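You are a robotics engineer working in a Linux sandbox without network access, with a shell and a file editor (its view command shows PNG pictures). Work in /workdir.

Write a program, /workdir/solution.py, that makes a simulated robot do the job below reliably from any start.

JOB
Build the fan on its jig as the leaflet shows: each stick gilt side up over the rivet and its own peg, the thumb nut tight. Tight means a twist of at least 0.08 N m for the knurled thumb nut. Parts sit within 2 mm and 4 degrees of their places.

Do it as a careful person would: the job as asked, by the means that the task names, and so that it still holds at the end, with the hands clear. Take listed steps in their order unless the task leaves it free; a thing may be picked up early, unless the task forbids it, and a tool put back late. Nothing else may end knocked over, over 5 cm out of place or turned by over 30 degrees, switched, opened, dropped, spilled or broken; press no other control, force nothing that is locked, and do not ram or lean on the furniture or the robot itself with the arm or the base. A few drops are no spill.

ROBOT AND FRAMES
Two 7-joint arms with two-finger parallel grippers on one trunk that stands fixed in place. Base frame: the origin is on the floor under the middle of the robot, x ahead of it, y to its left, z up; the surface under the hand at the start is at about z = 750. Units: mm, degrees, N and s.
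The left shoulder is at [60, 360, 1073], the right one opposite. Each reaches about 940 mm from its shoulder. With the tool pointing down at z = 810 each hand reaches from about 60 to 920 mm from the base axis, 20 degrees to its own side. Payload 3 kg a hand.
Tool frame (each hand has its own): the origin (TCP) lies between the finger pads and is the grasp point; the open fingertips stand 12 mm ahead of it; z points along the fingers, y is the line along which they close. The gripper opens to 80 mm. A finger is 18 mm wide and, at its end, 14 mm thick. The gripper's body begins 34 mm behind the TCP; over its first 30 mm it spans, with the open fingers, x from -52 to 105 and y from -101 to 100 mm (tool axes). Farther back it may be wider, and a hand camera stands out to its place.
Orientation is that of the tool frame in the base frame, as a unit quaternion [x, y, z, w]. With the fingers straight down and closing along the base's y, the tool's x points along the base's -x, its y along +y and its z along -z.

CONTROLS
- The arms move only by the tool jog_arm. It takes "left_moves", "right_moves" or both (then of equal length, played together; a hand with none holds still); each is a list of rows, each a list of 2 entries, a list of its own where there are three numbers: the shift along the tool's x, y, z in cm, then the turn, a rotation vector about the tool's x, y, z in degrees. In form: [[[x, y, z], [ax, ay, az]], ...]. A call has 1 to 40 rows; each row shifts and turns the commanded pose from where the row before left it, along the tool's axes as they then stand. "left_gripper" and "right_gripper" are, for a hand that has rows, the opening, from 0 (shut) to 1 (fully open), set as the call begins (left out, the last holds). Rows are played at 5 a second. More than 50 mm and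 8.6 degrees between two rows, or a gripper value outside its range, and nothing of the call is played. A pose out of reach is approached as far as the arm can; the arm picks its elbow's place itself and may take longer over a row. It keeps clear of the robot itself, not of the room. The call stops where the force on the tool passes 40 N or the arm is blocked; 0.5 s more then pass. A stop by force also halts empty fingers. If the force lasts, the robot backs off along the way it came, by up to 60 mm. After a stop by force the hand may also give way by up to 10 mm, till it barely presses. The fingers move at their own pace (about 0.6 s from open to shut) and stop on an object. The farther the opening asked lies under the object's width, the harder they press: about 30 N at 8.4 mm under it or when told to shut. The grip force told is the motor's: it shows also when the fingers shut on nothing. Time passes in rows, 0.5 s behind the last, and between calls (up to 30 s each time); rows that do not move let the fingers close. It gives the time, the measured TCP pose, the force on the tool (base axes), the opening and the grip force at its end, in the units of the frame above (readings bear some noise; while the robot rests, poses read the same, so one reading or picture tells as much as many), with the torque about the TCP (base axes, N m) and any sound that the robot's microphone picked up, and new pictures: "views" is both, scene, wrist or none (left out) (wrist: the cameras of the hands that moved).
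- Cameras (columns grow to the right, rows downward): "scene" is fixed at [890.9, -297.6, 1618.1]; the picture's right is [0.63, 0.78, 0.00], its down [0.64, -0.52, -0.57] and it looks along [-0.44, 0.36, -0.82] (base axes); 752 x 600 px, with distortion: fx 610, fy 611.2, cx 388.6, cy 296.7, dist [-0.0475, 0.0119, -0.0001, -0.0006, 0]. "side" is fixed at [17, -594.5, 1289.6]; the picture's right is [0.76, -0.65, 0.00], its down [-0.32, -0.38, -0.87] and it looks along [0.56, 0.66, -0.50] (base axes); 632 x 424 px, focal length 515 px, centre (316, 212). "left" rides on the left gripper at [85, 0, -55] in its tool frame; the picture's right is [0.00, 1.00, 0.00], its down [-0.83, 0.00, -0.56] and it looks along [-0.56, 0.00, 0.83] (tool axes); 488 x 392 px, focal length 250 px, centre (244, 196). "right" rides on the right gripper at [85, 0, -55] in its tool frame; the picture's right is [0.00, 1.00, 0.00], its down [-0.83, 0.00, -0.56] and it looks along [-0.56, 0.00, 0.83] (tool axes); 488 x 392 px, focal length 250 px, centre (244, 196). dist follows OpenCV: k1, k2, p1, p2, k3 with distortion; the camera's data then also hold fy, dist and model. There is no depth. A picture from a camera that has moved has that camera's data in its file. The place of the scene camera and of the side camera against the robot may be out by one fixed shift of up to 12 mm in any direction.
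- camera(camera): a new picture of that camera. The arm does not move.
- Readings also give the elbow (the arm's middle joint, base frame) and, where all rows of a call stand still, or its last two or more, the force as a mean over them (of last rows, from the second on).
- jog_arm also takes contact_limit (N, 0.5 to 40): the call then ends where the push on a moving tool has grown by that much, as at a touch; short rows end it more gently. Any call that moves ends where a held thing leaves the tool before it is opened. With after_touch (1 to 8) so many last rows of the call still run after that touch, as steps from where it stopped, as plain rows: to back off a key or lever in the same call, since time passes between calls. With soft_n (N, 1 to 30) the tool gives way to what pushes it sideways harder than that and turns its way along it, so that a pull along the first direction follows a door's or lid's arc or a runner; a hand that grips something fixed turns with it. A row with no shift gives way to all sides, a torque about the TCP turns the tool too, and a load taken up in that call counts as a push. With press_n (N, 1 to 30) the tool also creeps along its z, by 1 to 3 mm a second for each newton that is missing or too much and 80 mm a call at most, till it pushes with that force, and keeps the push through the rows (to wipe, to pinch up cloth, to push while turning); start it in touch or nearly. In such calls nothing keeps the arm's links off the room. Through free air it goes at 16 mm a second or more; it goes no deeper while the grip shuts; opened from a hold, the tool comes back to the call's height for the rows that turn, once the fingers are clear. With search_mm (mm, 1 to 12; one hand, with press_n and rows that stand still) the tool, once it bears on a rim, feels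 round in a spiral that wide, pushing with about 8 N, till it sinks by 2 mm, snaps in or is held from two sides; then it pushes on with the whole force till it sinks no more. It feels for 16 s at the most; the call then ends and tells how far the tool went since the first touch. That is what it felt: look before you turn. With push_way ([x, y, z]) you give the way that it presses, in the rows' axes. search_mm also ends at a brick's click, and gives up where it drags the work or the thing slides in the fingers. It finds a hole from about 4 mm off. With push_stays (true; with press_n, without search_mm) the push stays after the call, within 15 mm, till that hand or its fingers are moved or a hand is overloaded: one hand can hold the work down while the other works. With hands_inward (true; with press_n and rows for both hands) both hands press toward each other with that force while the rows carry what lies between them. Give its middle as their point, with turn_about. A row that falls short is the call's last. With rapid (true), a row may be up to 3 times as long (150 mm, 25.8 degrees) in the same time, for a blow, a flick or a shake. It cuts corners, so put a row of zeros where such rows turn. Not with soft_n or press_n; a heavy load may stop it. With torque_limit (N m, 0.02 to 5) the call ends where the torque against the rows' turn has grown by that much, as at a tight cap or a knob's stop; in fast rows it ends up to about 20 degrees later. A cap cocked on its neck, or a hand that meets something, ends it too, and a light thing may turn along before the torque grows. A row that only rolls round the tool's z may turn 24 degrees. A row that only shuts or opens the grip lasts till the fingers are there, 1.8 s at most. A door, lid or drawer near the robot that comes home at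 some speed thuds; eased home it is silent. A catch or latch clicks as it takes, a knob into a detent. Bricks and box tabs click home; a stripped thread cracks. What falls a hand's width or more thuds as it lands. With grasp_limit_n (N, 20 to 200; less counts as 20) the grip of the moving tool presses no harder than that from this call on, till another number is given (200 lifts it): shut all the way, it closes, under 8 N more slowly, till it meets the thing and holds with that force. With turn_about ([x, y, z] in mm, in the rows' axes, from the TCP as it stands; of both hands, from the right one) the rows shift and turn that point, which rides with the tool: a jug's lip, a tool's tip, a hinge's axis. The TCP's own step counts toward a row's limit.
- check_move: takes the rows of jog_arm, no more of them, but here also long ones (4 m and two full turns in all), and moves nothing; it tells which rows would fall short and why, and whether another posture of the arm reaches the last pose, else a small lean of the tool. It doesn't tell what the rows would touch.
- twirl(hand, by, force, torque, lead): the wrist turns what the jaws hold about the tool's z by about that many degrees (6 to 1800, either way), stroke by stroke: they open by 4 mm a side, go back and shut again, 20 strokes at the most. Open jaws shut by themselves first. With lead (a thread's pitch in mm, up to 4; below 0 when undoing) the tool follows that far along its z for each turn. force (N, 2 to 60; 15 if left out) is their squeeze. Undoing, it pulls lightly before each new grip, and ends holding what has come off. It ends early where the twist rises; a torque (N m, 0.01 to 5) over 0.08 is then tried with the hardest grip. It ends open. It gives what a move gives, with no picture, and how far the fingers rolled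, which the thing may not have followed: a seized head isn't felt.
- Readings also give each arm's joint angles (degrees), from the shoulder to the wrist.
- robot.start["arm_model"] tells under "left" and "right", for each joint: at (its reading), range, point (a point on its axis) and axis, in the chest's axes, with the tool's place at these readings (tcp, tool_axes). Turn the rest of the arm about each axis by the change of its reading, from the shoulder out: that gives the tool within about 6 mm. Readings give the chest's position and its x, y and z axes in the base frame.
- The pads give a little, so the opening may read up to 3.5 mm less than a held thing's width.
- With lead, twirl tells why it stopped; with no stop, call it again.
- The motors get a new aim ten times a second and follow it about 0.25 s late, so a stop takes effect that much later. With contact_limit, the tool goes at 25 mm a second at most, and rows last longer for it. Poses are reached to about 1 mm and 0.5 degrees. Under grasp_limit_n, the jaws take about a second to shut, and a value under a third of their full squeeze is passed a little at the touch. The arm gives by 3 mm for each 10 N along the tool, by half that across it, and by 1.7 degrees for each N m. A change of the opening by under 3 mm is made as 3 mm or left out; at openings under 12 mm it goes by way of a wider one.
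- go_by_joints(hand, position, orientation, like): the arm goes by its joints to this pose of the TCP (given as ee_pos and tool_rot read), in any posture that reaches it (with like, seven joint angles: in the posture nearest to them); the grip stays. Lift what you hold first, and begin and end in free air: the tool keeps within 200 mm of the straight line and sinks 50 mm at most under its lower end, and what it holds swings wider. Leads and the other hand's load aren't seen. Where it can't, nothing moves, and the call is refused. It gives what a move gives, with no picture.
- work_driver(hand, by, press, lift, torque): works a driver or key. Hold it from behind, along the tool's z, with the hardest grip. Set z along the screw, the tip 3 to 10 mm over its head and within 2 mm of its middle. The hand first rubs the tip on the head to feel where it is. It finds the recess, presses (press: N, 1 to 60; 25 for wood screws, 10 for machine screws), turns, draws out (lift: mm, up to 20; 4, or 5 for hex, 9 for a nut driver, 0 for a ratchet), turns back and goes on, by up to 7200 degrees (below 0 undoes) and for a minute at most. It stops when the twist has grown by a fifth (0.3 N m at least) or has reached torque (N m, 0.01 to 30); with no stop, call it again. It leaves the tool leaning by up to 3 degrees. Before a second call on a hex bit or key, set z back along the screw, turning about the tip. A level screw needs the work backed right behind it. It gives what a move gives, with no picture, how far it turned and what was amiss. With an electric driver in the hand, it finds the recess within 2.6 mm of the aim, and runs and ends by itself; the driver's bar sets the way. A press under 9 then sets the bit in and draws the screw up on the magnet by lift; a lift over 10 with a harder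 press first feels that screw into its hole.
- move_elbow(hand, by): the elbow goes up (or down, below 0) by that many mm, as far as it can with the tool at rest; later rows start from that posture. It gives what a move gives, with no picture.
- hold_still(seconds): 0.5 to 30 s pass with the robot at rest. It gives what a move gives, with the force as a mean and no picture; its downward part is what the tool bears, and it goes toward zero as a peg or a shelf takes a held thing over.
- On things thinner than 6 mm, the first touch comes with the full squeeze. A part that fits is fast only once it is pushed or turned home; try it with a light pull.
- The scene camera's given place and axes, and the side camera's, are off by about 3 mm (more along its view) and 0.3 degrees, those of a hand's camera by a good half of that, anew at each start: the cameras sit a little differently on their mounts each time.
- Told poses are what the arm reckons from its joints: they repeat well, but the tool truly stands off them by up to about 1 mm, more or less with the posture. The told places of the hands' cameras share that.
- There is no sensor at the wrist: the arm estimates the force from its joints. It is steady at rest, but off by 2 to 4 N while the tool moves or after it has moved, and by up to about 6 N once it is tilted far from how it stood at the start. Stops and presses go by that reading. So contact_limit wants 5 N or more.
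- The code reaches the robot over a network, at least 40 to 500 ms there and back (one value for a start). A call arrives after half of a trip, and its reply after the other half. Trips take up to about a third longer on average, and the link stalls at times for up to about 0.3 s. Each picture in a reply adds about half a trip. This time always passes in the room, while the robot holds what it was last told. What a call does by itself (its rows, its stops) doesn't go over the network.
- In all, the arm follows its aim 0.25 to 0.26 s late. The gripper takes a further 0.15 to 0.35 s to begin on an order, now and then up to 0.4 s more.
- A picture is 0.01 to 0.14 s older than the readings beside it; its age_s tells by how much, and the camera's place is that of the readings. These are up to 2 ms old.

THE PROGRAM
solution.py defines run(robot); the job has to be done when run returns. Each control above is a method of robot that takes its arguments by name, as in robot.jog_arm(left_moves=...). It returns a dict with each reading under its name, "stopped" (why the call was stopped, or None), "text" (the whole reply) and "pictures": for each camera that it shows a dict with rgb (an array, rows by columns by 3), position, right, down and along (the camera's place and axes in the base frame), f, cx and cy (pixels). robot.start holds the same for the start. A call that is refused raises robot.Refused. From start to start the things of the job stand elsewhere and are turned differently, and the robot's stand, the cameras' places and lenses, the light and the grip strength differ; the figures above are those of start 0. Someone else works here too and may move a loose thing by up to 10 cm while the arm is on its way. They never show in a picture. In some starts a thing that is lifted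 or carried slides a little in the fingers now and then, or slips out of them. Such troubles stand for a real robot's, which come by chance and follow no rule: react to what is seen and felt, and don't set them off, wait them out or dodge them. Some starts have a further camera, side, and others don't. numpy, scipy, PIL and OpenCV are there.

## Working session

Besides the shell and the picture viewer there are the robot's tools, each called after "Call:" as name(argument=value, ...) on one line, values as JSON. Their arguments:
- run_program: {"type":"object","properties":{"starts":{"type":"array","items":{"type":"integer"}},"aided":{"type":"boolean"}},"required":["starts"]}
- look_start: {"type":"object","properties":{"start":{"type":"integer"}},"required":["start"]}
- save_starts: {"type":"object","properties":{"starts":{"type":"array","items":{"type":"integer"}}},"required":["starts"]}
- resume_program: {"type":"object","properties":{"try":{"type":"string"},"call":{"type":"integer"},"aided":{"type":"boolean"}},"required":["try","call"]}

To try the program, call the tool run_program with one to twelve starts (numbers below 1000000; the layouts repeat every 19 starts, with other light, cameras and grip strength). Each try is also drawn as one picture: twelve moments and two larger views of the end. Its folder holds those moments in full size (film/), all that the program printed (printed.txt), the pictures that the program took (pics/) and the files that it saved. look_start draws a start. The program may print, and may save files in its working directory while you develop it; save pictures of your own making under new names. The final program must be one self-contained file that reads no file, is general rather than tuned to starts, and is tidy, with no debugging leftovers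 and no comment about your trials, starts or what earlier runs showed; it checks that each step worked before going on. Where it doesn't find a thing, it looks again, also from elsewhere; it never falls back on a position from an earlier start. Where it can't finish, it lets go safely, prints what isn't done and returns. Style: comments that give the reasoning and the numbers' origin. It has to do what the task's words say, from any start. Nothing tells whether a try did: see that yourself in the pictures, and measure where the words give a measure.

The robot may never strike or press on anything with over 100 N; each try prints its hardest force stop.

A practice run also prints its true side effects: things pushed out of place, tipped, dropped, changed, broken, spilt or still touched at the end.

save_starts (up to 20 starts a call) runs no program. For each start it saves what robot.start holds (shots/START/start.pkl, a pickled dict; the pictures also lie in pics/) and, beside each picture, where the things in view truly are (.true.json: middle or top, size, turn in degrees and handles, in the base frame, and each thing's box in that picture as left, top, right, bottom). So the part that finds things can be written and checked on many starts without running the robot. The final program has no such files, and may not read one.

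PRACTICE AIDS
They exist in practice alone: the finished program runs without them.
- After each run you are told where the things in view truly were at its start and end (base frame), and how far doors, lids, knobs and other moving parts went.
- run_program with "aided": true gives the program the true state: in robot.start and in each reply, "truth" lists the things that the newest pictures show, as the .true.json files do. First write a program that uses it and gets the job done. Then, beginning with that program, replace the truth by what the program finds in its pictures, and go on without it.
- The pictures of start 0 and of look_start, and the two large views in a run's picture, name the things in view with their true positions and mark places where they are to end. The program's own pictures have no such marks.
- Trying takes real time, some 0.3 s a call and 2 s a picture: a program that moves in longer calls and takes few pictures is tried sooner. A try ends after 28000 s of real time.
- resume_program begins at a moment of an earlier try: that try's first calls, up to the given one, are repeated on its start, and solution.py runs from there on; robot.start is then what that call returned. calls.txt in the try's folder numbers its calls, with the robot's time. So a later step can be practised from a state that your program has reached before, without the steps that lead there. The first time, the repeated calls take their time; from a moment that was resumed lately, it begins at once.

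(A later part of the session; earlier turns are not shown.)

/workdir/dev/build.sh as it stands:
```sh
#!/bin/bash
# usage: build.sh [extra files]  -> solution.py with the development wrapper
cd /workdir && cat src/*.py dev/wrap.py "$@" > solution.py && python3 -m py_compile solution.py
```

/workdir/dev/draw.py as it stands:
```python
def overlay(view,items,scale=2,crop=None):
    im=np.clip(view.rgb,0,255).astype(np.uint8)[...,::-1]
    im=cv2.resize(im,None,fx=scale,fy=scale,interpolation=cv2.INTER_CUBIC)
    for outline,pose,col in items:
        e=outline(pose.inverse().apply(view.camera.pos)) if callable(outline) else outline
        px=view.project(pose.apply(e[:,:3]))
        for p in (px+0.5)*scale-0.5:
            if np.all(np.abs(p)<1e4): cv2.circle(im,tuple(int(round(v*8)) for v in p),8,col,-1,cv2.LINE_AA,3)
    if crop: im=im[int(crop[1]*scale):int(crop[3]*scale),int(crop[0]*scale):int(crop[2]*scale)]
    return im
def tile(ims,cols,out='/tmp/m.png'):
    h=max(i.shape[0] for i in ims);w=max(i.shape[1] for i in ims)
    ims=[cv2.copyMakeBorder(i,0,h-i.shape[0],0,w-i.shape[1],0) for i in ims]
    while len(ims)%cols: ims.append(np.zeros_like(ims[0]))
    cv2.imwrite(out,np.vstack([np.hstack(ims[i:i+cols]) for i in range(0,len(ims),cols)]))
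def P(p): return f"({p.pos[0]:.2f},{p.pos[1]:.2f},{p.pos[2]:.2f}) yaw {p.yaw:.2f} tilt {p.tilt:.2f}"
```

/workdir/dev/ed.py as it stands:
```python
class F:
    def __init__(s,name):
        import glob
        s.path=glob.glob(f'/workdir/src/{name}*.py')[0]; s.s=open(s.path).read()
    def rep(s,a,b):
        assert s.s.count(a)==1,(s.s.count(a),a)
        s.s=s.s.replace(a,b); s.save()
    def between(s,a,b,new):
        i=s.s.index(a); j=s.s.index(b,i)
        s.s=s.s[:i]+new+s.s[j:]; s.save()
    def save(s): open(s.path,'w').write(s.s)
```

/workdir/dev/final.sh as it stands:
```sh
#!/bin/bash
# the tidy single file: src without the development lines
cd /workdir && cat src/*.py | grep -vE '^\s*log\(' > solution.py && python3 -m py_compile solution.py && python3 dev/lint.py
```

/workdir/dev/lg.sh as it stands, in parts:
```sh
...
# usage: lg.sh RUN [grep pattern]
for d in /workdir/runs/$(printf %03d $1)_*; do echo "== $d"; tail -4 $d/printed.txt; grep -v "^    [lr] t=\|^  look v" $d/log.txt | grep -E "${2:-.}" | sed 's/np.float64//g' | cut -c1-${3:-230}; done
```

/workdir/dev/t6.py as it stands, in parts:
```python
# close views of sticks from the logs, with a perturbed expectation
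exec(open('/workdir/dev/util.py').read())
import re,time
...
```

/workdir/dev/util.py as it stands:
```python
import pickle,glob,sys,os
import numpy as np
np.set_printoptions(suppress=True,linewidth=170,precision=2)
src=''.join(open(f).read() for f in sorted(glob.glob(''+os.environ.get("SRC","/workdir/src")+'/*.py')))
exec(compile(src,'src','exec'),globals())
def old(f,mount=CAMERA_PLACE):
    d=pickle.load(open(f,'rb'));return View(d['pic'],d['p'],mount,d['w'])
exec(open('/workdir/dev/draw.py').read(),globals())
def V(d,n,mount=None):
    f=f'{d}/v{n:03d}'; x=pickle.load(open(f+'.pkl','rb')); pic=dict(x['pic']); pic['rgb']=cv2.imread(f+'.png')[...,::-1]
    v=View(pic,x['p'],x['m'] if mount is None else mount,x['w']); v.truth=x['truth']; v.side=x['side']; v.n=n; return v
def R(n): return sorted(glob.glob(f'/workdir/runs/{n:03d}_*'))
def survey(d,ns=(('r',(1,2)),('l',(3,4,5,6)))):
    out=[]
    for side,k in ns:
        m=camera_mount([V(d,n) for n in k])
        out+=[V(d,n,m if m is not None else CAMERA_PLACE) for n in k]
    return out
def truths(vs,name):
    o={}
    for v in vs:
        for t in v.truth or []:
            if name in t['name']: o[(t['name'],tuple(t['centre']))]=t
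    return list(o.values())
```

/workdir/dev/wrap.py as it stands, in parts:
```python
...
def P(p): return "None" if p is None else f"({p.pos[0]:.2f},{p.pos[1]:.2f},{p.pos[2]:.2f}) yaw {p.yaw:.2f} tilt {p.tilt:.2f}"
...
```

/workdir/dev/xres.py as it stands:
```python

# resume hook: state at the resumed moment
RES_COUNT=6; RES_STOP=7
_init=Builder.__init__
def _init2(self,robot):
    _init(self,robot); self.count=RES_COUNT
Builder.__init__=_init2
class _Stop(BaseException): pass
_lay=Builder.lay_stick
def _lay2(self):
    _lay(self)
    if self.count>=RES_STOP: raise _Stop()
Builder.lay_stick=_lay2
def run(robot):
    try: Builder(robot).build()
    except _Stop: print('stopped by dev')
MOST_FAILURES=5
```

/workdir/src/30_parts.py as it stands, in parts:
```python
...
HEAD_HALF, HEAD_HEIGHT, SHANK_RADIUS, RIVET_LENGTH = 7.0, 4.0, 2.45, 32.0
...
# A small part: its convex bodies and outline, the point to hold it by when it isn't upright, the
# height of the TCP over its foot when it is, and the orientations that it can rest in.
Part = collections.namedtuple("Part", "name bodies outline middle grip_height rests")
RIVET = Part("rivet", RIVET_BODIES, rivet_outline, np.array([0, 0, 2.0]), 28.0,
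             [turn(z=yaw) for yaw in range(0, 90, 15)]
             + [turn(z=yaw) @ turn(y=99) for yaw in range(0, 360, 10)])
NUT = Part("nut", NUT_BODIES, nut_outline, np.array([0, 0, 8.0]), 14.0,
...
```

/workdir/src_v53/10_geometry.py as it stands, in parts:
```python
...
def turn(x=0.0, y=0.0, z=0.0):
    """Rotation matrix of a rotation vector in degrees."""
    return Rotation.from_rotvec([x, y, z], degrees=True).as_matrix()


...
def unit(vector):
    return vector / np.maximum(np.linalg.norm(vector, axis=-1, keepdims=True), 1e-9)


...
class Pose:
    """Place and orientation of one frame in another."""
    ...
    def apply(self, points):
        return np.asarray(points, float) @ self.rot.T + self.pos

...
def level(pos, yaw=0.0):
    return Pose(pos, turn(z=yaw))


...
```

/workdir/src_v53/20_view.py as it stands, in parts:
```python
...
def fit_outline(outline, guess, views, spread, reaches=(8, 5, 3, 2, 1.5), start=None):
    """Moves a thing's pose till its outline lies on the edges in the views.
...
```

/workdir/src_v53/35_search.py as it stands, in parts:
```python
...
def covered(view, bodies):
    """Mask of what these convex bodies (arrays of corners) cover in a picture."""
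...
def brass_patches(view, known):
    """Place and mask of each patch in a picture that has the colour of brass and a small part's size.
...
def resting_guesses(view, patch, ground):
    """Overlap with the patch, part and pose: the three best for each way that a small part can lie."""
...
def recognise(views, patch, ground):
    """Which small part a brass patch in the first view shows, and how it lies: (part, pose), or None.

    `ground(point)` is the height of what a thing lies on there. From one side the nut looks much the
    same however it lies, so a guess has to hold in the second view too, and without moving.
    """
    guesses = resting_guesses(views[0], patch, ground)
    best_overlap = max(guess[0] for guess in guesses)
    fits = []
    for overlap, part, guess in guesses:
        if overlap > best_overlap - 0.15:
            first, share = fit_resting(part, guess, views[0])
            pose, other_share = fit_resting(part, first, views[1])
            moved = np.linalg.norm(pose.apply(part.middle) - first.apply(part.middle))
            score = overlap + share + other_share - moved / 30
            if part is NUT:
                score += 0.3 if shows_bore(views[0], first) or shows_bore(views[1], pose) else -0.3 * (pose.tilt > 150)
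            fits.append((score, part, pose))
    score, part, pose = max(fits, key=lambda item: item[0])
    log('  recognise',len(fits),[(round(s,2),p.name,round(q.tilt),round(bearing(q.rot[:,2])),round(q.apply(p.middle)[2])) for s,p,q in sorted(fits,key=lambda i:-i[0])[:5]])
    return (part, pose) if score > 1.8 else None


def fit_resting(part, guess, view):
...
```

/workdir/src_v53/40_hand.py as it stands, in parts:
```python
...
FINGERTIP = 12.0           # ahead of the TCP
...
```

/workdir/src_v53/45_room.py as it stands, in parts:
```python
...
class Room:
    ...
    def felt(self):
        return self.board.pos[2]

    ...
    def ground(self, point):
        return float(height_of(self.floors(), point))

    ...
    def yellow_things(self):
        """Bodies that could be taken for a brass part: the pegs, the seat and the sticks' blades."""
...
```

View /tmp/m.png

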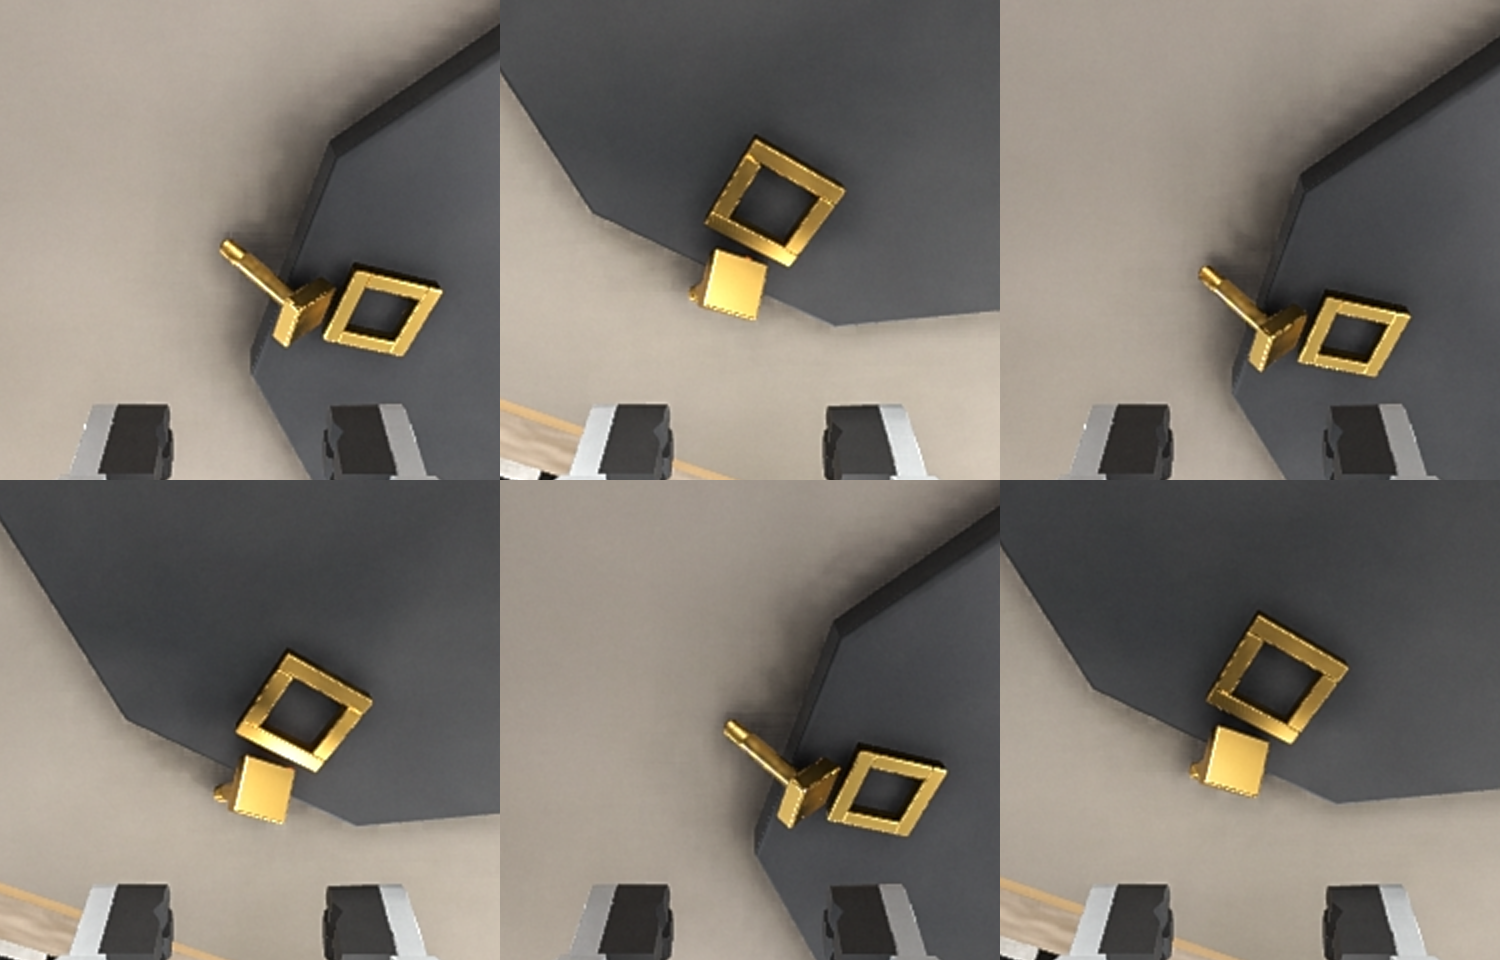

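```bash
cd /workdir && sed -n '/^def fit_resting/,$p' src/35_search.py; sed -n '/^def resting_guesses/,/^def recognise/p' src/35_search.py | head -50; sed -n '/# -- the rivet and the nut/,/def seat_rivet/p' src/50_job.py; grep -a "FOUND rivet\|rivet  *held\|TROUBLE\|PICK\|small" runs/059_start49/log.txt | sed 's/np.float64//g' | cut -c1-200 | sed -n 8,16p
```

```text
def fit_resting(part, guess, view):
    """Fits a small part that lies on something: it is free to slide and turn, but hardly to tip."""
    upright = Pose(guess.apply(part.middle))
    inner = upright.inverse() @ guess
    pose, share = fit_outline(lambda eye: placed(part.outline(inner.inverse().apply(eye)), inner),
                              upright, [view], (3, 3, 0.4, 1, 1, 8), (5, 3, 2, 1.5))
    return pose @ inner, share
def resting_guesses(view, patch, ground):
    """Overlap with the patch, part and pose: the three best for each way that a small part can lie."""
    pixel = centroid(patch)
    floors = {round(ground(view.on_plane(pixel, TABLE_Z + height))) for height in (7, 16, 28, 40)}
    kinds = collections.defaultdict(list)
    for part, floor in itertools.product((RIVET, NUT), floors):
        for rot in part.rests:
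            corners = np.vstack(part.bodies) @ rot.T
            middle = (corners.min(axis=0) + corners.max(axis=0)) / 2
            z = floor + middle[2] - corners[:, 2].min()
            pose = Pose(view.on_plane(pixel, z) - middle, rot)
            shape = covered(view, [pose.apply(body) for body in part.bodies])
            pose = pose.shifted(view.on_plane(pixel, z) - view.on_plane(centroid(shape), z))
            shape = covered(view, [pose.apply(body) for body in part.bodies]) & view.free
            quarter = round(bearing(rot[:, 2]) / 90) % 4 if 30 < pose.tilt < 150 else round(pose.tilt) + 4
            kinds[part.name, floor, quarter].append((np.sum(shape & patch) / np.sum(shape | patch), part, pose))
    return [guess for kind in kinds.values() for guess in sorted(kind, key=lambda item: -item[0])[:3]]


def recognise(views, patch, ground):
    # -- the rivet and the nut -------------------------------------------------------------------

    def grasp_at(self, part, pose, rot, offset=0.0):
        """The tool pose that holds a small part low down, `offset` along the pads from their middle."""
        floor = pose.apply(np.vstack(part.bodies))[:, 2].min()
        if pose.tilt < 30:
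            point, height = pose.apply((0, 0, part.grip_height)), part.grip_height - FINGERTIP
        else:
            point, height = pose.apply(part.middle) - 3 * rot[:, 2], 1.5
        return Pose((*(point + offset * rot[:, 0])[:2], floor + height + fingertip_depth(rot)), rot)

    def pick_small(self, part, grasps, merits):
        """Takes a small part by the best of these grasps. Returns the hand and the part's pose in it."""
        room, pose = self.room, self.room.smalls[part.name]
        grasps = grasps + [grasp.raised(4) for grasp in grasps]  # in case something low is in the way
        merits = np.append(merits, merits - 8) - [60 * grasp.near(self.tried, 6, 25) for grasp in grasps]
        clearance = room.clearance(grasps, SMALL_OPENING, pose)
        hand, index = self.choose(grasps, np.where(clearance > 1.5, clearance + merits + 80, 0))
        log('PICK',part.name,hand.side,P(grasps[index]),heading_and_swing(grasps[index].rot),clearance[index])
        self.tried.append(grasps[index])
        self.travel(hand, grasps[index], above=LOOK_HEIGHT, opening=SMALL_OPENING)
        seen, share = fit_resting(part, pose, hand.look())
        log('  seen',P(seen),round(share,2)); tlog(part.name)
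        if share < 0.5:
            raise Trouble(f"the {part.name} is not where it was")
        grasp = grasps[index].shifted((seen.apply(part.middle) - pose.apply(part.middle)) * (1, 1, 0))
        hand.move(grasp.raised(16))
        hand.settle(grasp.raised(16), rounds=1)
        hand.lower(hand.pose.pos[2] - grasp.pos[2])
        if hand.pose.pos[2] > grasp.pos[2] + 4:
            raise Trouble(f"the fingers met something beside the {part.name}")
        hand.set_opening(0)
        held = hand.pose.inverse() @ seen
        held.pos[1] -= held.apply(part.middle)[1]  # the pads have centred it
        del room.smalls[part.name]
        hand.load = part, held
        hand.move(hand.pose.raised(15), step=8)
        hand.check_grip()
        self.tried = []
        return hand, held

    def put_small(self, hand, lean):
        """Sets the small part in a hand down on open felt, with the hand at this lean.

        The place leaves room to take the part again at the steepest leans, along the way its axis lies.
        """
        room, (part, held) = self.room, hand.load
        across = 90 if abs(held.rot[1, 2]) > 0.7 else 0
        places = room.board.apply([(x, y, 0) for x in range(-150, 151, 25) for y in range(-200, 201, 25)])
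        others = room.solids()[2:] + room.walls()
        places = places[distance_to(others, places) > 35]
        tools, room_left = [], []
        for heading in range(0, 360, 30):
            rot = facing(heading + across, lean)
            lowest = max(fingertip_depth(rot), -(held.apply(np.vstack(part.bodies)) @ rot[2]).min())
            offset = (rot @ held.apply(part.middle)) * (1, 1, 0) - (lowest + 0.5) * UP
            puts = [Pose(place - offset, rot) for place in places]
            steep = [[Pose(place + (2 + fingertip_depth(rot)) * UP, rot) for place in places]
                     for rot in (facing(heading, extreme) for extreme in STEEPEST)]
            tools += puts
            room_left.append(np.min([room.clearance(poses, SMALL_OPENING)
                                     for poses in ([put.raised(1.5) for put in puts], *steep)], axis=0))
        ways = np.array([tool.gap(hand.pose)[0] for tool in tools])
        _, index = self.choose(tools, np.concatenate(room_left) - ways / 200, [hand])
        log('PUT',part.name,P(tools[index]),heading_and_swing(tools[index].rot),np.concatenate(room_left)[index])
        self.travel(hand, tools[index], above=12)
        hand.check_grip()
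        hand.lower(12)
        spot = (hand.pose @ held).apply(part.middle)
        hand.release(SMALL_OPENING)
        return spot

    def fetch_small(self, part):
        """Takes a small part upright, with the fingers straight down and on its axis.

        One that lies on its side or upside down is first turned up, a quarter turn at a time, by
        taking it at one steepest lean and setting it down at the other. One that is hemmed in is first
        moved to open felt.
        """
        for _ in range(6):
            if part.name not in self.room.smalls:
                raise Trouble(f"the {part.name} is not to be seen")
            pose = self.room.smalls[part.name]
            axis, lying = pose.rot[:, 2], 30 < pose.tilt < 150
            if lying:
                skews = [(side + skew, -abs(skew) / 4) for side in (0, 180) for skew in (-12, -6, 0, 6, 12)]
                headings = [(bearing(axis) + skew, merit) for skew, merit in skews]
            else:
                headings = [(heading, 0) for heading in range(0, 360, 10)]
            options = []  # merit, orientation, offset
            for heading, merit in headings:
                options += [(merit - abs(offset) / 4, facing(heading, lean), offset)
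                            for lean in (-20, 0, 20) for offset in (-4, 0, 4)]
                if pose.tilt < 30:
                    options.append((100, facing(heading), 0))
                for lean, other in (STEEPEST, STEEPEST[::-1]):
                    turned = facing(heading, other) @ facing(heading, lean).T @ axis
                    if angle_between(turned, UP) < pose.tilt - 60:
                        options.append((100 + merit, facing(heading, lean), 0))
            if lying and part is NUT:
                options += [(-2, facing(bearing(axis) + side), 0) for side in (90, -90)]
            grasps = [self.grasp_at(part, pose, rot, offset) for _, rot, offset in options]
            hand, held = self.pick_small(part, grasps, np.array([option[0] for option in options]))
            lean = -heading_and_swing(hand.pose.rot)[1][1]
            if pose.tilt < 30 and abs(lean) < 5 and abs(held.pos[0]) < 2.5:
                return hand, held
            if not -30 < lean < 25:
                lean = STEEPEST[int(lean < 0)]
            self.inspect(self.put_small(hand, lean))
        raise Trouble(f"the {part.name} does not stand up")

    def check_small(self, hand, view, doubt=0.7):
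        """Where the rivet or the nut sits in the fingers; `doubt` is that of its height there, in mm.

        Its side can be as dark as the plate, and a fit may then settle on the wrong edge, 3.4 mm off.
        So fits are started from several places along the pads.
        """
        hand.check_grip()
        part, held = hand.load
        pose, share = max((fit_outline(part.outline, view.tool @ held.shifted((slide, 0, 0)), [view],
                                       (1.5, 1, doubt, 0.5, 1, 4), (3, 2, 1.5))
                           for slide in (0, 1.7, -1.7, 3.4, -3.4)), key=lambda fit: fit[1])
        log('  held',P(held),'->',P(view.tool.inverse()@pose),round(share,2))
        hand.load = part, view.tool.inverse() @ pose
        if share < 0.5 or pose.tilt > 5:
            raise Trouble(f"the {part.name} has slid in the fingers")
        return hand.load[1]

    def seat_rivet(self):
TROUBLE the rivet is not to be seen
FOUND rivet (445.82,97.40,781.35) yaw -29.52 tilt 99.96
PICK rivet left (442.63,98.84,790.17) yaw 162.55 tilt 149.00 (-17.44902442611891, array([ -0., -31.,  -0.])) 20.0
FOUND rivet (371.77,202.41,766.17) yaw -148.22 tilt 101.68
PICK rivet right (374.69,204.35,778.12) yaw 33.70 tilt 149.00 (-146.30323849987946, array([ -0., -31.,  -0.])) 20.0
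FOUND rivet (365.91,199.06,758.56) yaw 28.23 tilt 0.46
PICK rivet left (366.06,199.23,786.49) yaw 110.00 tilt 180.00 (-69.99999999999999, array([0., 0., 0.])) 20.0
```

```bash
cd /workdir && cat > /tmp/e.py <<'E'
exec(open('dev/ed.py').read())
g=F('30')
g.rep('''# height of the TCP over its foot when it is, and the orientations that it can rest in.
''','''# height of the TCP over its foot when it is, and the orientations that it can rest in. A rivet on its
# side tilts by 99 degrees, and by 122 if its head is on the jig's plate and its tip on the felt.
''')
g.rep("[turn(z=yaw) @ turn(y=99) for yaw in range(0, 360, 10)])","[turn(z=yaw) @ turn(y=tilt) for yaw in range(0, 360, 10) for tilt in (99, 122)])")
g=F('35')
g.rep('''            shape = covered(view, [pose.apply(body) for body in part.bodies]) & view.free
''','''            if 110 < pose.tilt < 150 and ground(pose.pos) < floor + 6:
                continue  # there is nothing for the head to lie on
            shape = covered(view, [pose.apply(body) for body in part.bodies]) & view.free
''')
f=F('50')
f.rep('''        floor = pose.apply(np.vstack(part.bodies))[:, 2].min()
        if pose.tilt < 30:
            point, height = pose.apply((0, 0, part.grip_height)), part.grip_height - FINGERTIP
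        else:
            point, height = pose.apply(part.middle) - 3 * rot[:, 2], 1.5
''','''        if pose.tilt < 30:
            point, height = pose.apply((0, 0, part.grip_height)), part.grip_height - FINGERTIP
            floor = pose.apply(np.vstack(part.bodies))[:, 2].min()
        else:
            point, height = pose.apply(part.middle) - 3 * rot[:, 2], 1.5
            floor = pose.apply(part.bodies[0])[:, 2].min()  # a rivet's tip may hang down over an edge
''')
E
python3 /tmp/e.py
cat > /tmp/t.py <<'E'
exec(open('/workdir/dev/util.py').read())
def log(*a): print(str(a).replace('np.float64','')[:260])
d='/workdir/runs/059_start49'
room=Room(level((518,100,759.7),0),level((462.7,99.8,759.9),0),[]); room.rivet_in=False
ims=[]
for a,b in ((36,37),(47,48),(59,60)):
    vs=[V(d,a),V(d,b)]
    for place,patch in brass_patches(vs[0],room.yellow_things()):
        if np.linalg.norm(place[:2]-(443,95))<25:
            r=recognise(vs,patch,room.ground); print(r and P(r[1]))
            if r: ims+=[overlay(v,[(r[0].outline,r[1],(0,255,0))],3,(180,130,330,270)) for v in vs]
tile(ims,4)
E
python3 /tmp/t.py; sed -n '/def floors/,/def ground/p' src/45_room.py; grep -a -n "TROUBLE the rivet does" -B4 runs/059_start49/log.txt | grep -a " t=" | cut -c1-60;  grep -a "  look v011\|TROUBLE" -B1 runs/059_start49/log.txt | grep -a " t=" | cut -c1-40; grep -a -m1 "TROUBLE no hand" -A14 runs/059_start49/log.txt | cut -c1-70
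```

```text
('  recognise', 5, [((1.84), 'rivet', 98, 151, 767), ((1.82), 'rivet', 122, 166, 778), ((1.74), 'rivet', 99, 151, 767), ((1.66), 'rivet', 100, 159, 781), ((1.61), 'rivet', 98, 155, 781)])
(446.49,87.70,767.22) yaw -25.31 tilt 97.84
('  recognise', 2, [((2.0), 'rivet', 98, 148, 767), ((1.8), 'rivet', 101, 152, 781)])
(446.44,86.25,767.53) yaw -33.98 tilt 97.81
('  recognise', 5, [((1.88), 'rivet', 122, 165, 777), ((1.74), 'rivet', 99, 147, 767), ((1.73), 'rivet', 99, 146, 767), ((1.65), 'rivet', 101, 156, 781), ((1.62), 'rivet', 100, 152, 781)])
(447.08,93.81,778.30) yaw -15.58 tilt 121.88
    def floors(self, wanted=None):
        """What a thing can lie on; `wanted` is a pose of a thing that is to be left out."""
        return self.fittings() + [block(pose, piece, 0) for pose in self.stick_poses() if pose is not wanted
                                  for piece in STICK_PIECES]

    def ground(self, point):
    l t=63.3 [379.3 436.8 820.5] h 104.8
TROUBLE no hand can get there
    l t=292.0 [430.8  87.7 821.1] h -150.1 sw [-0.05  0.25] w 32.0 gf 
    l t=298.2 [ 541.6  520.7 1048.3] h -0.1 sw [-0.11  0.34] w 32.0 gf
    r t=299.1 [ 539.5 -319.8 1049.5] h 0.1 sw [0. 0.] w 80.0 gf 0.0 f 
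    r t=301.1 [ 619.8 -220.5  996.4] h 0.0 sw [-0.12 33.97] w 80.0 gf 
    r t=302.1 [ 619.8 -220.7  996.4] h 0.0 sw [-0.12 33.97] w 80.0 gf 
  look v038
    r t=304.2 [ 419.1 -219.4  998. ] h 0.0 sw [ 0.23 34.55] w 80.0 gf 
    r t=305.3 [ 419.3 -219.4  997.9] h 0.1 sw [ 0.27 34.55] w 80.0 gf 
  look v039
    l t=307.4 [620.  419.6 996.7] h 0.0 sw [ 0.12 34.19] w 80.0 gf 0.1
    l t=308.4 [619.9 419.8 996.8] h 0.1 sw [ 0.15 34.19] w 80.0 gf 0.0
  look v040
    l t=311.2 [618.4 100.2 998.6] h -0.1 sw [-0.38 34.19] w 80.0 gf 0.
    l t=312.2 [618.8  99.9 998.1] h -0.1 sw [-0.38 34.19] w 80.0 gf 0.
```

View /tmp/m.png

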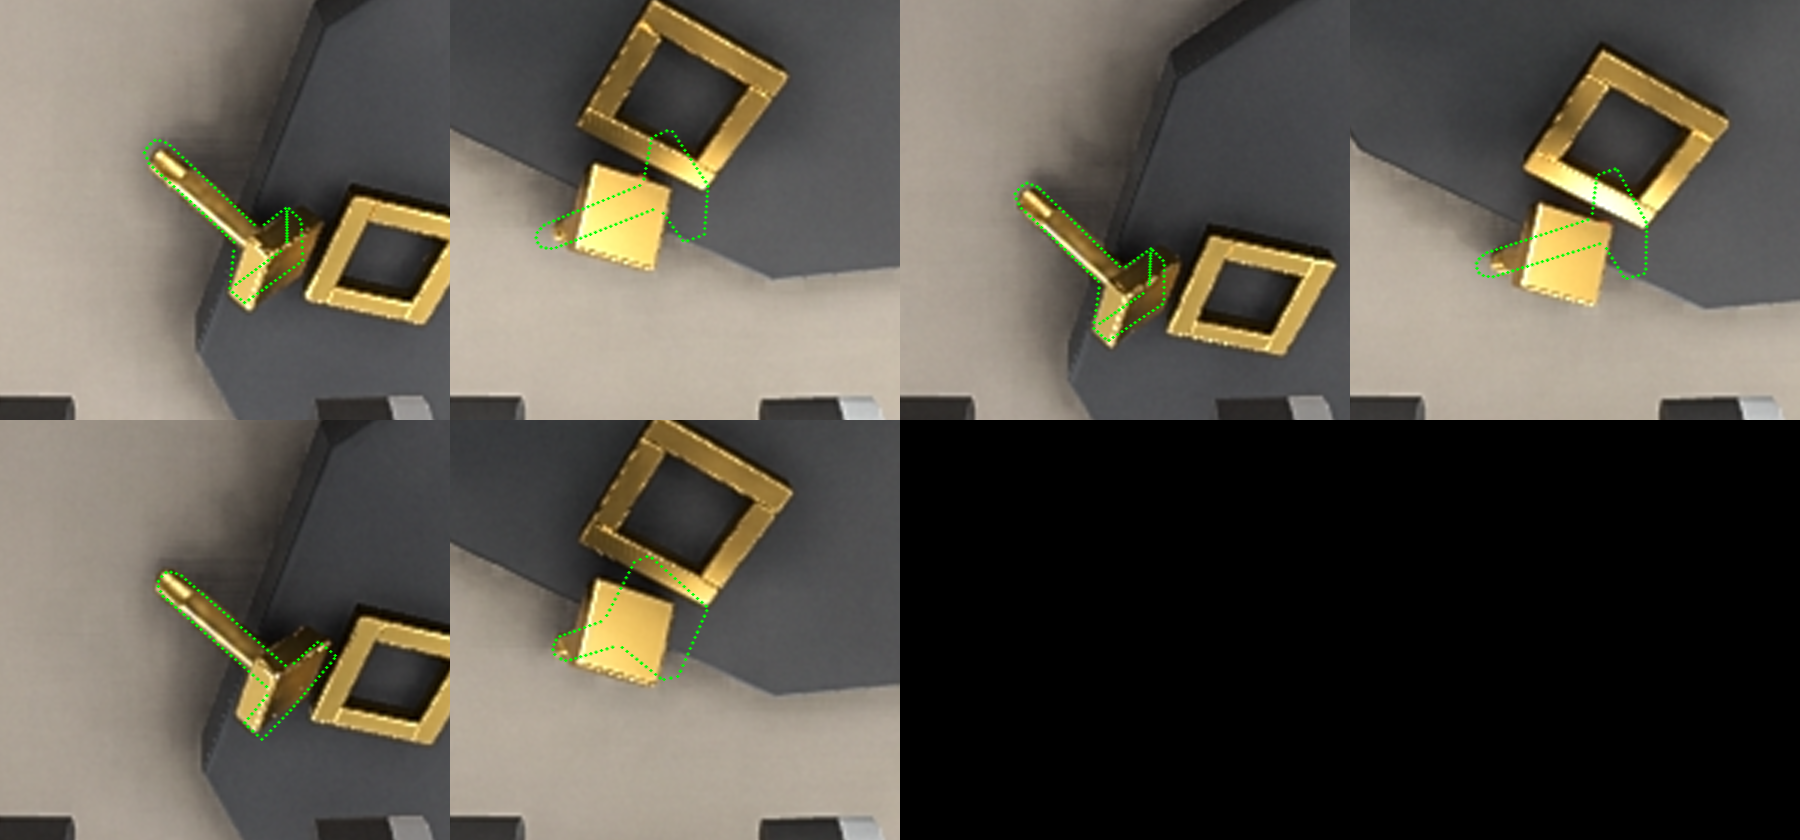

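```bash
cd /workdir && cp src_v53/35_search.py src/35_search.py && python3 - <<'E'
exec(open('dev/ed.py').read())
g=F('30')
g.rep('''rest in. A rivet on its
# side tilts by 99 degrees, and by 122 if its head is on the jig's plate and its tip on the felt.
''','''rest in.
''')
g.rep("turn(y=tilt) for yaw in range(0, 360, 10) for tilt in (99, 122)])","turn(y=99) for yaw in range(0, 360, 10)])")
E
cat > /tmp/t.py <<'E'
exec(open('/workdir/dev/util.py').read())
import time
def log(*a): pass
d='/workdir/runs/059_start49'
room=Room(level((518,100,759.7),0),level((462.7,99.8,759.9),0),[]); room.rivet_in=False
ims=[]
for a,b in ((36,37),(47,48),(59,60),(71,72)):
    vs=[V(d,a),V(d,b)]
    for place,patch in brass_patches(vs[0],room.yellow_things()):
        if np.linalg.norm(place[:2]-(443,95))<25:
            gs=resting_guesses(vs[0],patch,room.ground); _,part,g=max(gs,key=lambda g:g[0]); t=time.time()
            tip=g.apply((0,0,RIVET_LENGTH)); eye=vs[0].camera.pos; fits=[]
            def on_ray(p,dz): return p+(eye-p)*dz/(eye[2]-p[2])
            for up_head,up_tip in itertools.product((-12,-6,0,6,12,18),(-12,0,12)):
                h,tp=on_ray(g.pos,up_head),on_ray(tip,up_tip)
                axis=unit(tp-h); rot=Rotation.align_vectors([axis],[g.rot[:,2]])[0].as_matrix()@g.rot
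                fits.append(fit_outline(part.outline,Pose(h,rot),vs,(4,4,4,15,15,25))+(up_head,up_tip))
            fits.sort(key=lambda f:-f[1]); print(P(g),round(time.time()-t,1)); [print('  ',P(f[0]),round(f[1],2),f[2:]) for f in fits[:4]]
            ims+=[overlay(v,[(part.outline,fits[0][0],(0,255,0))],3,(180,130,330,270)) for v in vs]
tile(ims,4)
E
python3 /tmp/t.py
```

```text
(449.12,86.41,767.54) yaw -30.00 tilt 99.00 0.9
   (443.63,98.11,781.39) yaw 4.02 tilt 136.50 0.83 (12, 0)
   (443.23,98.25,781.70) yaw 9.81 tilt 149.41 0.7 (18, -12)
   (445.75,97.57,783.09) yaw 22.56 tilt 117.73 0.67 (12, 12)
   (443.91,98.94,783.62) yaw -10.50 tilt 144.60 0.67 (18, 0)
(448.43,85.94,767.54) yaw -30.00 tilt 99.00 0.9
   (443.94,97.80,780.89) yaw -2.87 tilt 134.81 0.83 (12, 0)
   (444.40,97.53,782.24) yaw -9.89 tilt 147.23 0.74 (12, -12)
   (445.60,97.52,783.17) yaw 16.42 tilt 123.65 0.7 (12, 12)
   (447.58,92.12,777.11) yaw -12.69 tilt 119.37 0.67 (6, 0)
(448.92,86.78,767.54) yaw -30.00 tilt 99.00 0.9
   (443.75,98.11,781.07) yaw 2.33 tilt 137.26 0.77 (12, 0)
   (446.24,92.58,774.14) yaw -6.40 tilt 137.86 0.74 (6, -12)
   (443.12,98.49,781.58) yaw 8.41 tilt 149.58 0.72 (18, -12)
   (443.80,99.05,783.21) yaw -5.79 tilt 146.65 0.69 (18, 0)
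(437.46,88.62,770.70) yaw 105.00 tilt 90.00 0.8
   (444.80,90.40,776.86) yaw 0.09 tilt 93.63 0.63 (6, 12)
   (445.16,92.04,780.74) yaw -110.44 tilt 109.22 0.62 (12, 0)
   (433.81,85.75,764.53) yaw -99.64 tilt 104.22 0.61 (-6, -12)
   (435.67,86.72,767.38) yaw -147.22 tilt 105.49 0.61 (0, -12)
```

View /tmp/m.png

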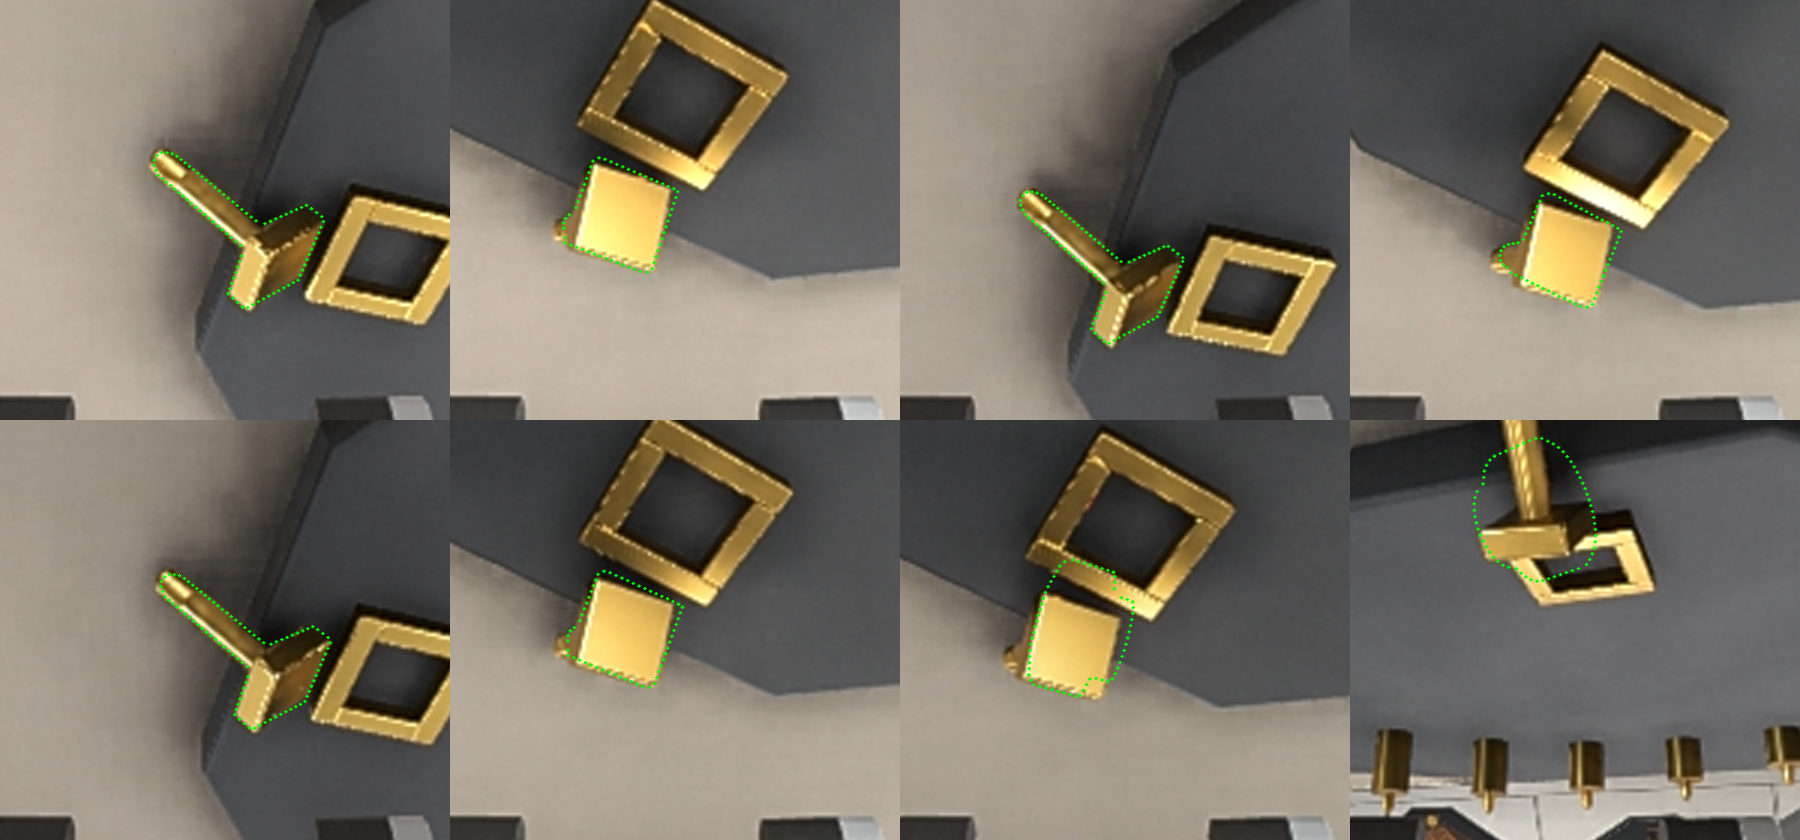

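```bash
cd /workdir && cat runs/04[4-9]*/log.txt runs/059*/log.txt | grep -a "recognise" | sed 's/np.float64//g' | python3 -c "
import sys,re
s=[float(m[1]) for l in sys.stdin for m in [re.search(r'\[\(\(([\d.]+)\), .rivet',l)] if m]
print(len(s),sorted(s))"; cat > /tmp/e.py <<'E'
exec(open('dev/ed.py').read())
g=F('35')
g.rep("            fits.append((score, part, pose))\n    score, part, pose = max(fits, key=lambda item: item[0])","            fits.append((score, part, pose, first))\n    score, part, pose, first = max(fits, key=lambda item: item[0])")
g.rep("for s,p,q in sorted(fits","for s,p,q,_ in sorted(fits")
g.rep('''    return (part, pose) if score > 1.8 else None

''','''    if part is RIVET and score < 2.1:  # of 3 at the most
        perched, share = fit_perched(first, views)
        log('  perched',P(perched),share)
        if share > 0.75:
            return RIVET, perched
    return (part, pose) if score > 1.8 else None


def fit_perched(guess, views):
    """Fits a rivet that is propped on an edge, from a pose that looks right in the first view only.

    Fits are started with the head and the tip at several heights on their lines of sight.
    """
    ends = guess.apply([(0, 0, 0), (0, 0, RIVET_LENGTH)])
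    sights = views[0].camera.pos - ends
    fits = []
    for rises in itertools.product(range(-12, 19, 6), (-12, 0, 12)):
        head, tip = ends + sights * (rises / sights[:, 2])[:, None]
        swing = Rotation.align_vectors([unit(tip - head)], [guess.rot[:, 2]])[0].as_matrix()
        fits.append(fit_outline(rivet_outline, Pose(head, swing @ guess.rot), views, (4, 4, 4, 15, 15, 25)))
    return max(fits, key=lambda fit: fit[1])

''')
E
python3 /tmp/e.py
cat > /tmp/t.py <<'E'
exec(open('/workdir/dev/util.py').read())
def log(*a): print(str(a).replace('np.float64','')[:110])
d='/workdir/runs/059_start49'
room=Room(level((518,100,759.7),0),level((462.7,99.8,759.9),0),[]); room.rivet_in=False
for a,b in ((36,37),(47,48),(59,60)):
    vs=[V(d,a),V(d,b)]
    for place,patch in brass_patches(vs[0],room.yellow_things()):
        if np.linalg.norm(place[:2]-(443,95))<25: recognise(vs,patch,room.ground)
E
python3 -W error /tmp/t.py; grep -a " 29[89]\.\| 30[01]\." runs/059_start49/calls.txt; grep -a -n "RES 0" runs/059_start49/log.txt | head -12 | cut -c1-60
sed 's/RES_COUNT=6; RES_STOP=7/RES_COUNT=0; RES_STOP=1/' dev/xres.py > dev/xres0.py; dev/build.sh dev/xres0.py
```

```text
21 [1.8, 1.82, 1.84, 1.86, 2.52, 2.59, 2.62, 2.62, 2.63, 2.64, 2.65, 2.66, 2.69, 2.69, 2.7, 2.71, 2.73, 2.74, 2.74, 2.75, 2.77]
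('  recognise', 5, [((1.84), 'rivet', 98, 151, 767), ((1.74), 'rivet', 99, 151, 767), ((1.68), 'rivet', 100, 1
('  perched', '(443.45,98.46,781.87) yaw 11.27 tilt 137.06', (0.9324324324324325))
('  recognise', 2, [((2.0), 'rivet', 98, 148, 767), ((1.8), 'rivet', 101, 152, 781)])
('  perched', '(443.89,97.93,780.99) yaw -2.80 tilt 134.96', (0.7697368421052632))
('  recognise', 5, [((1.74), 'rivet', 99, 147, 767), ((1.73), 'rivet', 99, 146, 767), ((1.65), 'rivet', 101, 1
('  perched', '(443.56,98.22,781.34) yaw 3.79 tilt 137.21', (0.831081081081081))
172 298.2 s jog_arm
173 299.1 s jog_arm
174 301.1 s jog_arm
121:RES 0 11 11 left -2.4 tip 0.1
154:RES 0 15 0 left 7.0 5.3 2.8 1.3 0.7 tip 14.7
534:RES 0 15 15 left -0.9 -3.1 tip 0.1
551:RES 0 11 -11 left -1.3 tip 0.1
566:RES 0 11 11 left -1.4 tip 0.4
583:RES 0 15 15 left -2.8 tip 0.1
600:RES 0 15 0 left -2.1 tip 0.1
617:RES 0 15 -15 left -1.8 tip 0.1
634:RES 0 11 -11 left -2.8 tip 0.0Exception ignored in: <_io.FileIO name='/workdir/dev/util.py' mode='rb' closefd=True>
Traceback (most recent call last):
  File "/tmp/t.py", line 1, in <module>
    exec(open('/workdir/dev/util.py').read())
ResourceWarning: unclosed file <_io.TextIOWrapper name='/workdir/dev/util.py' mode='r' encoding='UTF-8'>
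Exception ignored in: <_io.FileIO name='/workdir/src/00_head.py' mode='rb' closefd=True>
Traceback (most recent call last):
  File "<string>", line 4, in <genexpr>
ResourceWarning: unclosed file <_io.TextIOWrapper name='/workdir/src/00_head.py' mode='r' encoding='UTF-8'>
Exception ignored in: <_io.FileIO name='/workdir/src/10_geometry.py' mode='rb' closefd=True>
Traceback (most recent call last):
  File "<string>", line 4, in <genexpr>
ResourceWarning: unclosed file <_io.TextIOWrapper name='/workdir/src/10_geometry.py' mode='r' encoding='UTF-8'>
Exception ignored in: <_io.FileIO name='/workdir/src/20_view.py' mode='rb' closefd=True>
Traceback (most recent call last):
  File "<string>", line 4, in <genexpr>
ResourceWarning: unclosed file <_io.TextIOWrapper name='/workdir/src/20_view.py' mode='r' encoding='UTF-8'>
Exception ignored in: <_io.FileIO name='/workdir/src/30_parts.py' mode='rb' closefd=True>
Traceback (most recent call last):
  File "<string>", line 4, in <genexpr>
ResourceWarning: unclosed file <_io.TextIOWrapper name='/workdir/src/30_parts.py' mode='r' encoding='UTF-8'>
Exception ignored in: <_io.FileIO name='/workdir/src/35_search.py' mode='rb' closefd=True>
Traceback (most recent call last):
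  File "<string>", line 4, in <genexpr>
ResourceWarning: unclosed file <_io.TextIOWrapper name='/workdir/src/35_search.py' mode='r' encoding='UTF-8'>
Exception ignored in: <_io.FileIO name='/workdir/src/40_hand.py' mode='rb' closefd=True>
Traceback (most recent call last):
  File "<string>", line 4, in <genexpr>
ResourceWarning: unclosed file <_io.TextIOWrapper name='/workdir/src/40_hand.py' mode='r' encoding='UTF-8'>
Exception ignored in: <_io.FileIO name='/workdir/src/45_room.py' mode='rb' closefd=True>
Traceback (most recent call last):
  File "<string>", line 4, in <genexpr>
ResourceWarning: unclosed file <_io.TextIOWrapper name='/workdir/src/45_room.py' mode='r' encoding='UTF-8'>
Exception ignored in: <_io.FileIO name='/workdir/src/50_job.py' mode='rb' closefd=True>
Traceback (most recent call last):
  File "<string>", line 4, in <genexpr>
ResourceWarning: unclosed file <_io.TextIOWrapper name='/workdir/src/50_job.py' mode='r' encoding='UTF-8'>
Exception ignored in: <_io.FileIO name='/workdir/dev/draw.py' mode='rb' closefd=True>
Traceback (most recent call last):
  File "<string>", line 8, in <module>
ResourceWarning: unclosed file <_io.TextIOWrapper name='/workdir/dev/draw.py' mode='r' encoding='UTF-8'>
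Exception ignored in: <_io.FileIO name='/workdir/runs/059_start49/v036.pkl' mode='rb' closefd=True>
Traceback (most recent call last):
  File "<string>", line 10, in V
ResourceWarning: unclosed file <_io.BufferedReader name='/workdir/runs/059_start49/v036.pkl'>
Exception ignored in: <_io.FileIO name='/workdir/runs/059_start49/v037.pkl' mode='rb' closefd=True>
Traceback (most recent call last):
  File "<string>", line 10, in V
ResourceWarning: unclosed file <_io.BufferedReader name='/workdir/runs/059_start49/v037.pkl'>
Exception ignored in: <_io.FileIO name='/workdir/runs/059_start49/v047.pkl' mode='rb' closefd=True>
Traceback (most recent call last):
  File "<string>", line 10, in V
ResourceWarning: unclosed file <_io.BufferedReader name='/workdir/runs/059_start49/v047.pkl'>
Exception ignored in: <_io.FileIO name='/workdir/runs/059_start49/v048.pkl' mode='rb' closefd=True>
Traceback (most recent call last):
  File "<string>", line 10, in V
ResourceWarning: unclosed file <_io.BufferedReader name='/workdir/runs/059_start49/v048.pkl'>
Exception ignored in: <_io.FileIO name='/workdir/runs/059_start49/v059.pkl' mode='rb' closefd=True>
Traceback (most recent call last):
  File "<string>", line 10, in V
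ResourceWarning: unclosed file <_io.BufferedReader name='/workdir/runs/059_start49/v059.pkl'>
Exception ignored in: <_io.FileIO name='/workdir/runs/059_start49/v060.pkl' mode='rb' closefd=True>
Traceback (most recent call last):
  File "<string>", line 10, in V
ResourceWarning: unclosed file <_io.BufferedReader name='/workdir/runs/059_start49/v060.pkl'>
```

```bash
cd /workdir && sed -i 's/if part is RIVET and score < 2.1:  # of 3 at the most/if part is RIVET and score < 2.3:  # the right pose scores about 2.6 of 3/' src/35_search.py && dev/build.sh dev/xres0.py
```

```text
(no output)
```

Call:
resume_program(try="059_start49", call=173)

```text
start 49: the program ran to its end; ended at 589 s after 158 calls; force stops 0; side effects: none; picture: runs/060_start49/film.png
truly, at the start (base frame, mm): fan jig middle [543.0, 100.0, 780.0], turned -90.0 degrees; fan rivet middle [379.0, 437.0, 775.0], turned -174.0 degrees; fan guard stick middle [423.0, 397.0, 770.0], turned 90.0 degrees; red fan stick middle [588.0, -196.0, 770.0], turned -90.0 degrees; orange fan stick middle [553.0, 397.0, 770.0], turned 90.0 degrees; yellow fan stick middle [393.0, -196.0, 770.0], turned -90.0 degrees; green fan stick middle [653.0, -196.0, 770.0], turned -90.0 degrees; teal fan stick middle [488.0, 397.0, 770.0], turned 90.0 degrees; blue fan stick middle [458.0, -196.0, 770.0], turned -90.0 degrees; purple fan stick middle [618.0, 397.0, 770.0], turned 90.0 degrees; fan guard stick middle [523.0, -196.0, 770.0], turned -90.0 degrees; knurled thumb nut middle [318.0, 18.0, 757.0], turned 120.0 degrees; fan kit board middle [518.0, 100.0, 759.0], turned -90.0 degrees; fan leaflet middle [819.0, 84.0, 883.0], turned -92.0 degrees
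truly, at the end (base frame, mm): fan jig middle [543.0, 100.0, 780.0], turned -90.0 degrees; fan rivet middle [463.0, 100.0, 789.0], turned 91.0 degrees; fan guard stick middle [509.0, 167.0, 779.0], turned 56.0 degrees; red fan stick middle [588.0, -197.0, 770.0], turned -90.0 degrees; orange fan stick middle [553.0, 396.0, 770.0], turned 90.0 degrees; yellow fan stick middle [393.0, -197.0, 770.0], turned -90.0 degrees; green fan stick middle [653.0, -197.0, 770.0], turned -90.0 degrees; teal fan stick middle [488.0, 396.0, 770.0], turned 90.0 degrees; blue fan stick middle [458.0, -197.0, 770.0], turned -90.0 degrees; purple fan stick middle [618.0, 396.0, 770.0], turned 90.0 degrees; fan guard stick middle [523.0, -197.0, 770.0], turned -90.0 degrees; knurled thumb nut middle [318.0, 18.0, 757.0], turned 120.0 degrees; fan kit board middle [518.0, 100.0, 759.0], turned -90.0 degrees; fan leaflet middle [819.0, 84.0, 883.0], turned -92.0 degrees; alembic kit board middle [604.0, 134.0, 433.0], turned -90.0 degrees
stopped by dev
```

```bash
cd /workdir && grep -a "perched\|TRIAL" runs/060_start49/log.txt | cut -c1-120; dev/final.sh; diff dev/final_v53.py solution.py | grep -c '^[<>]'; awk 'length>120' solution.py | wc -l; grep -n "log(" solution.py | grep -v "np.log\|log1p"; cp solution.py dev/final_v61.py; cp -r src src_v61
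```

```text
  perched (443.92,97.51,780.93) yaw -4.40 tilt 134.54 0.7777777777777778
TRIAL 0 0 -2.3858713173539527 [ 0.56  0.83 -0.07]
unused local camera_mount eye
2043 lines
83
0
```

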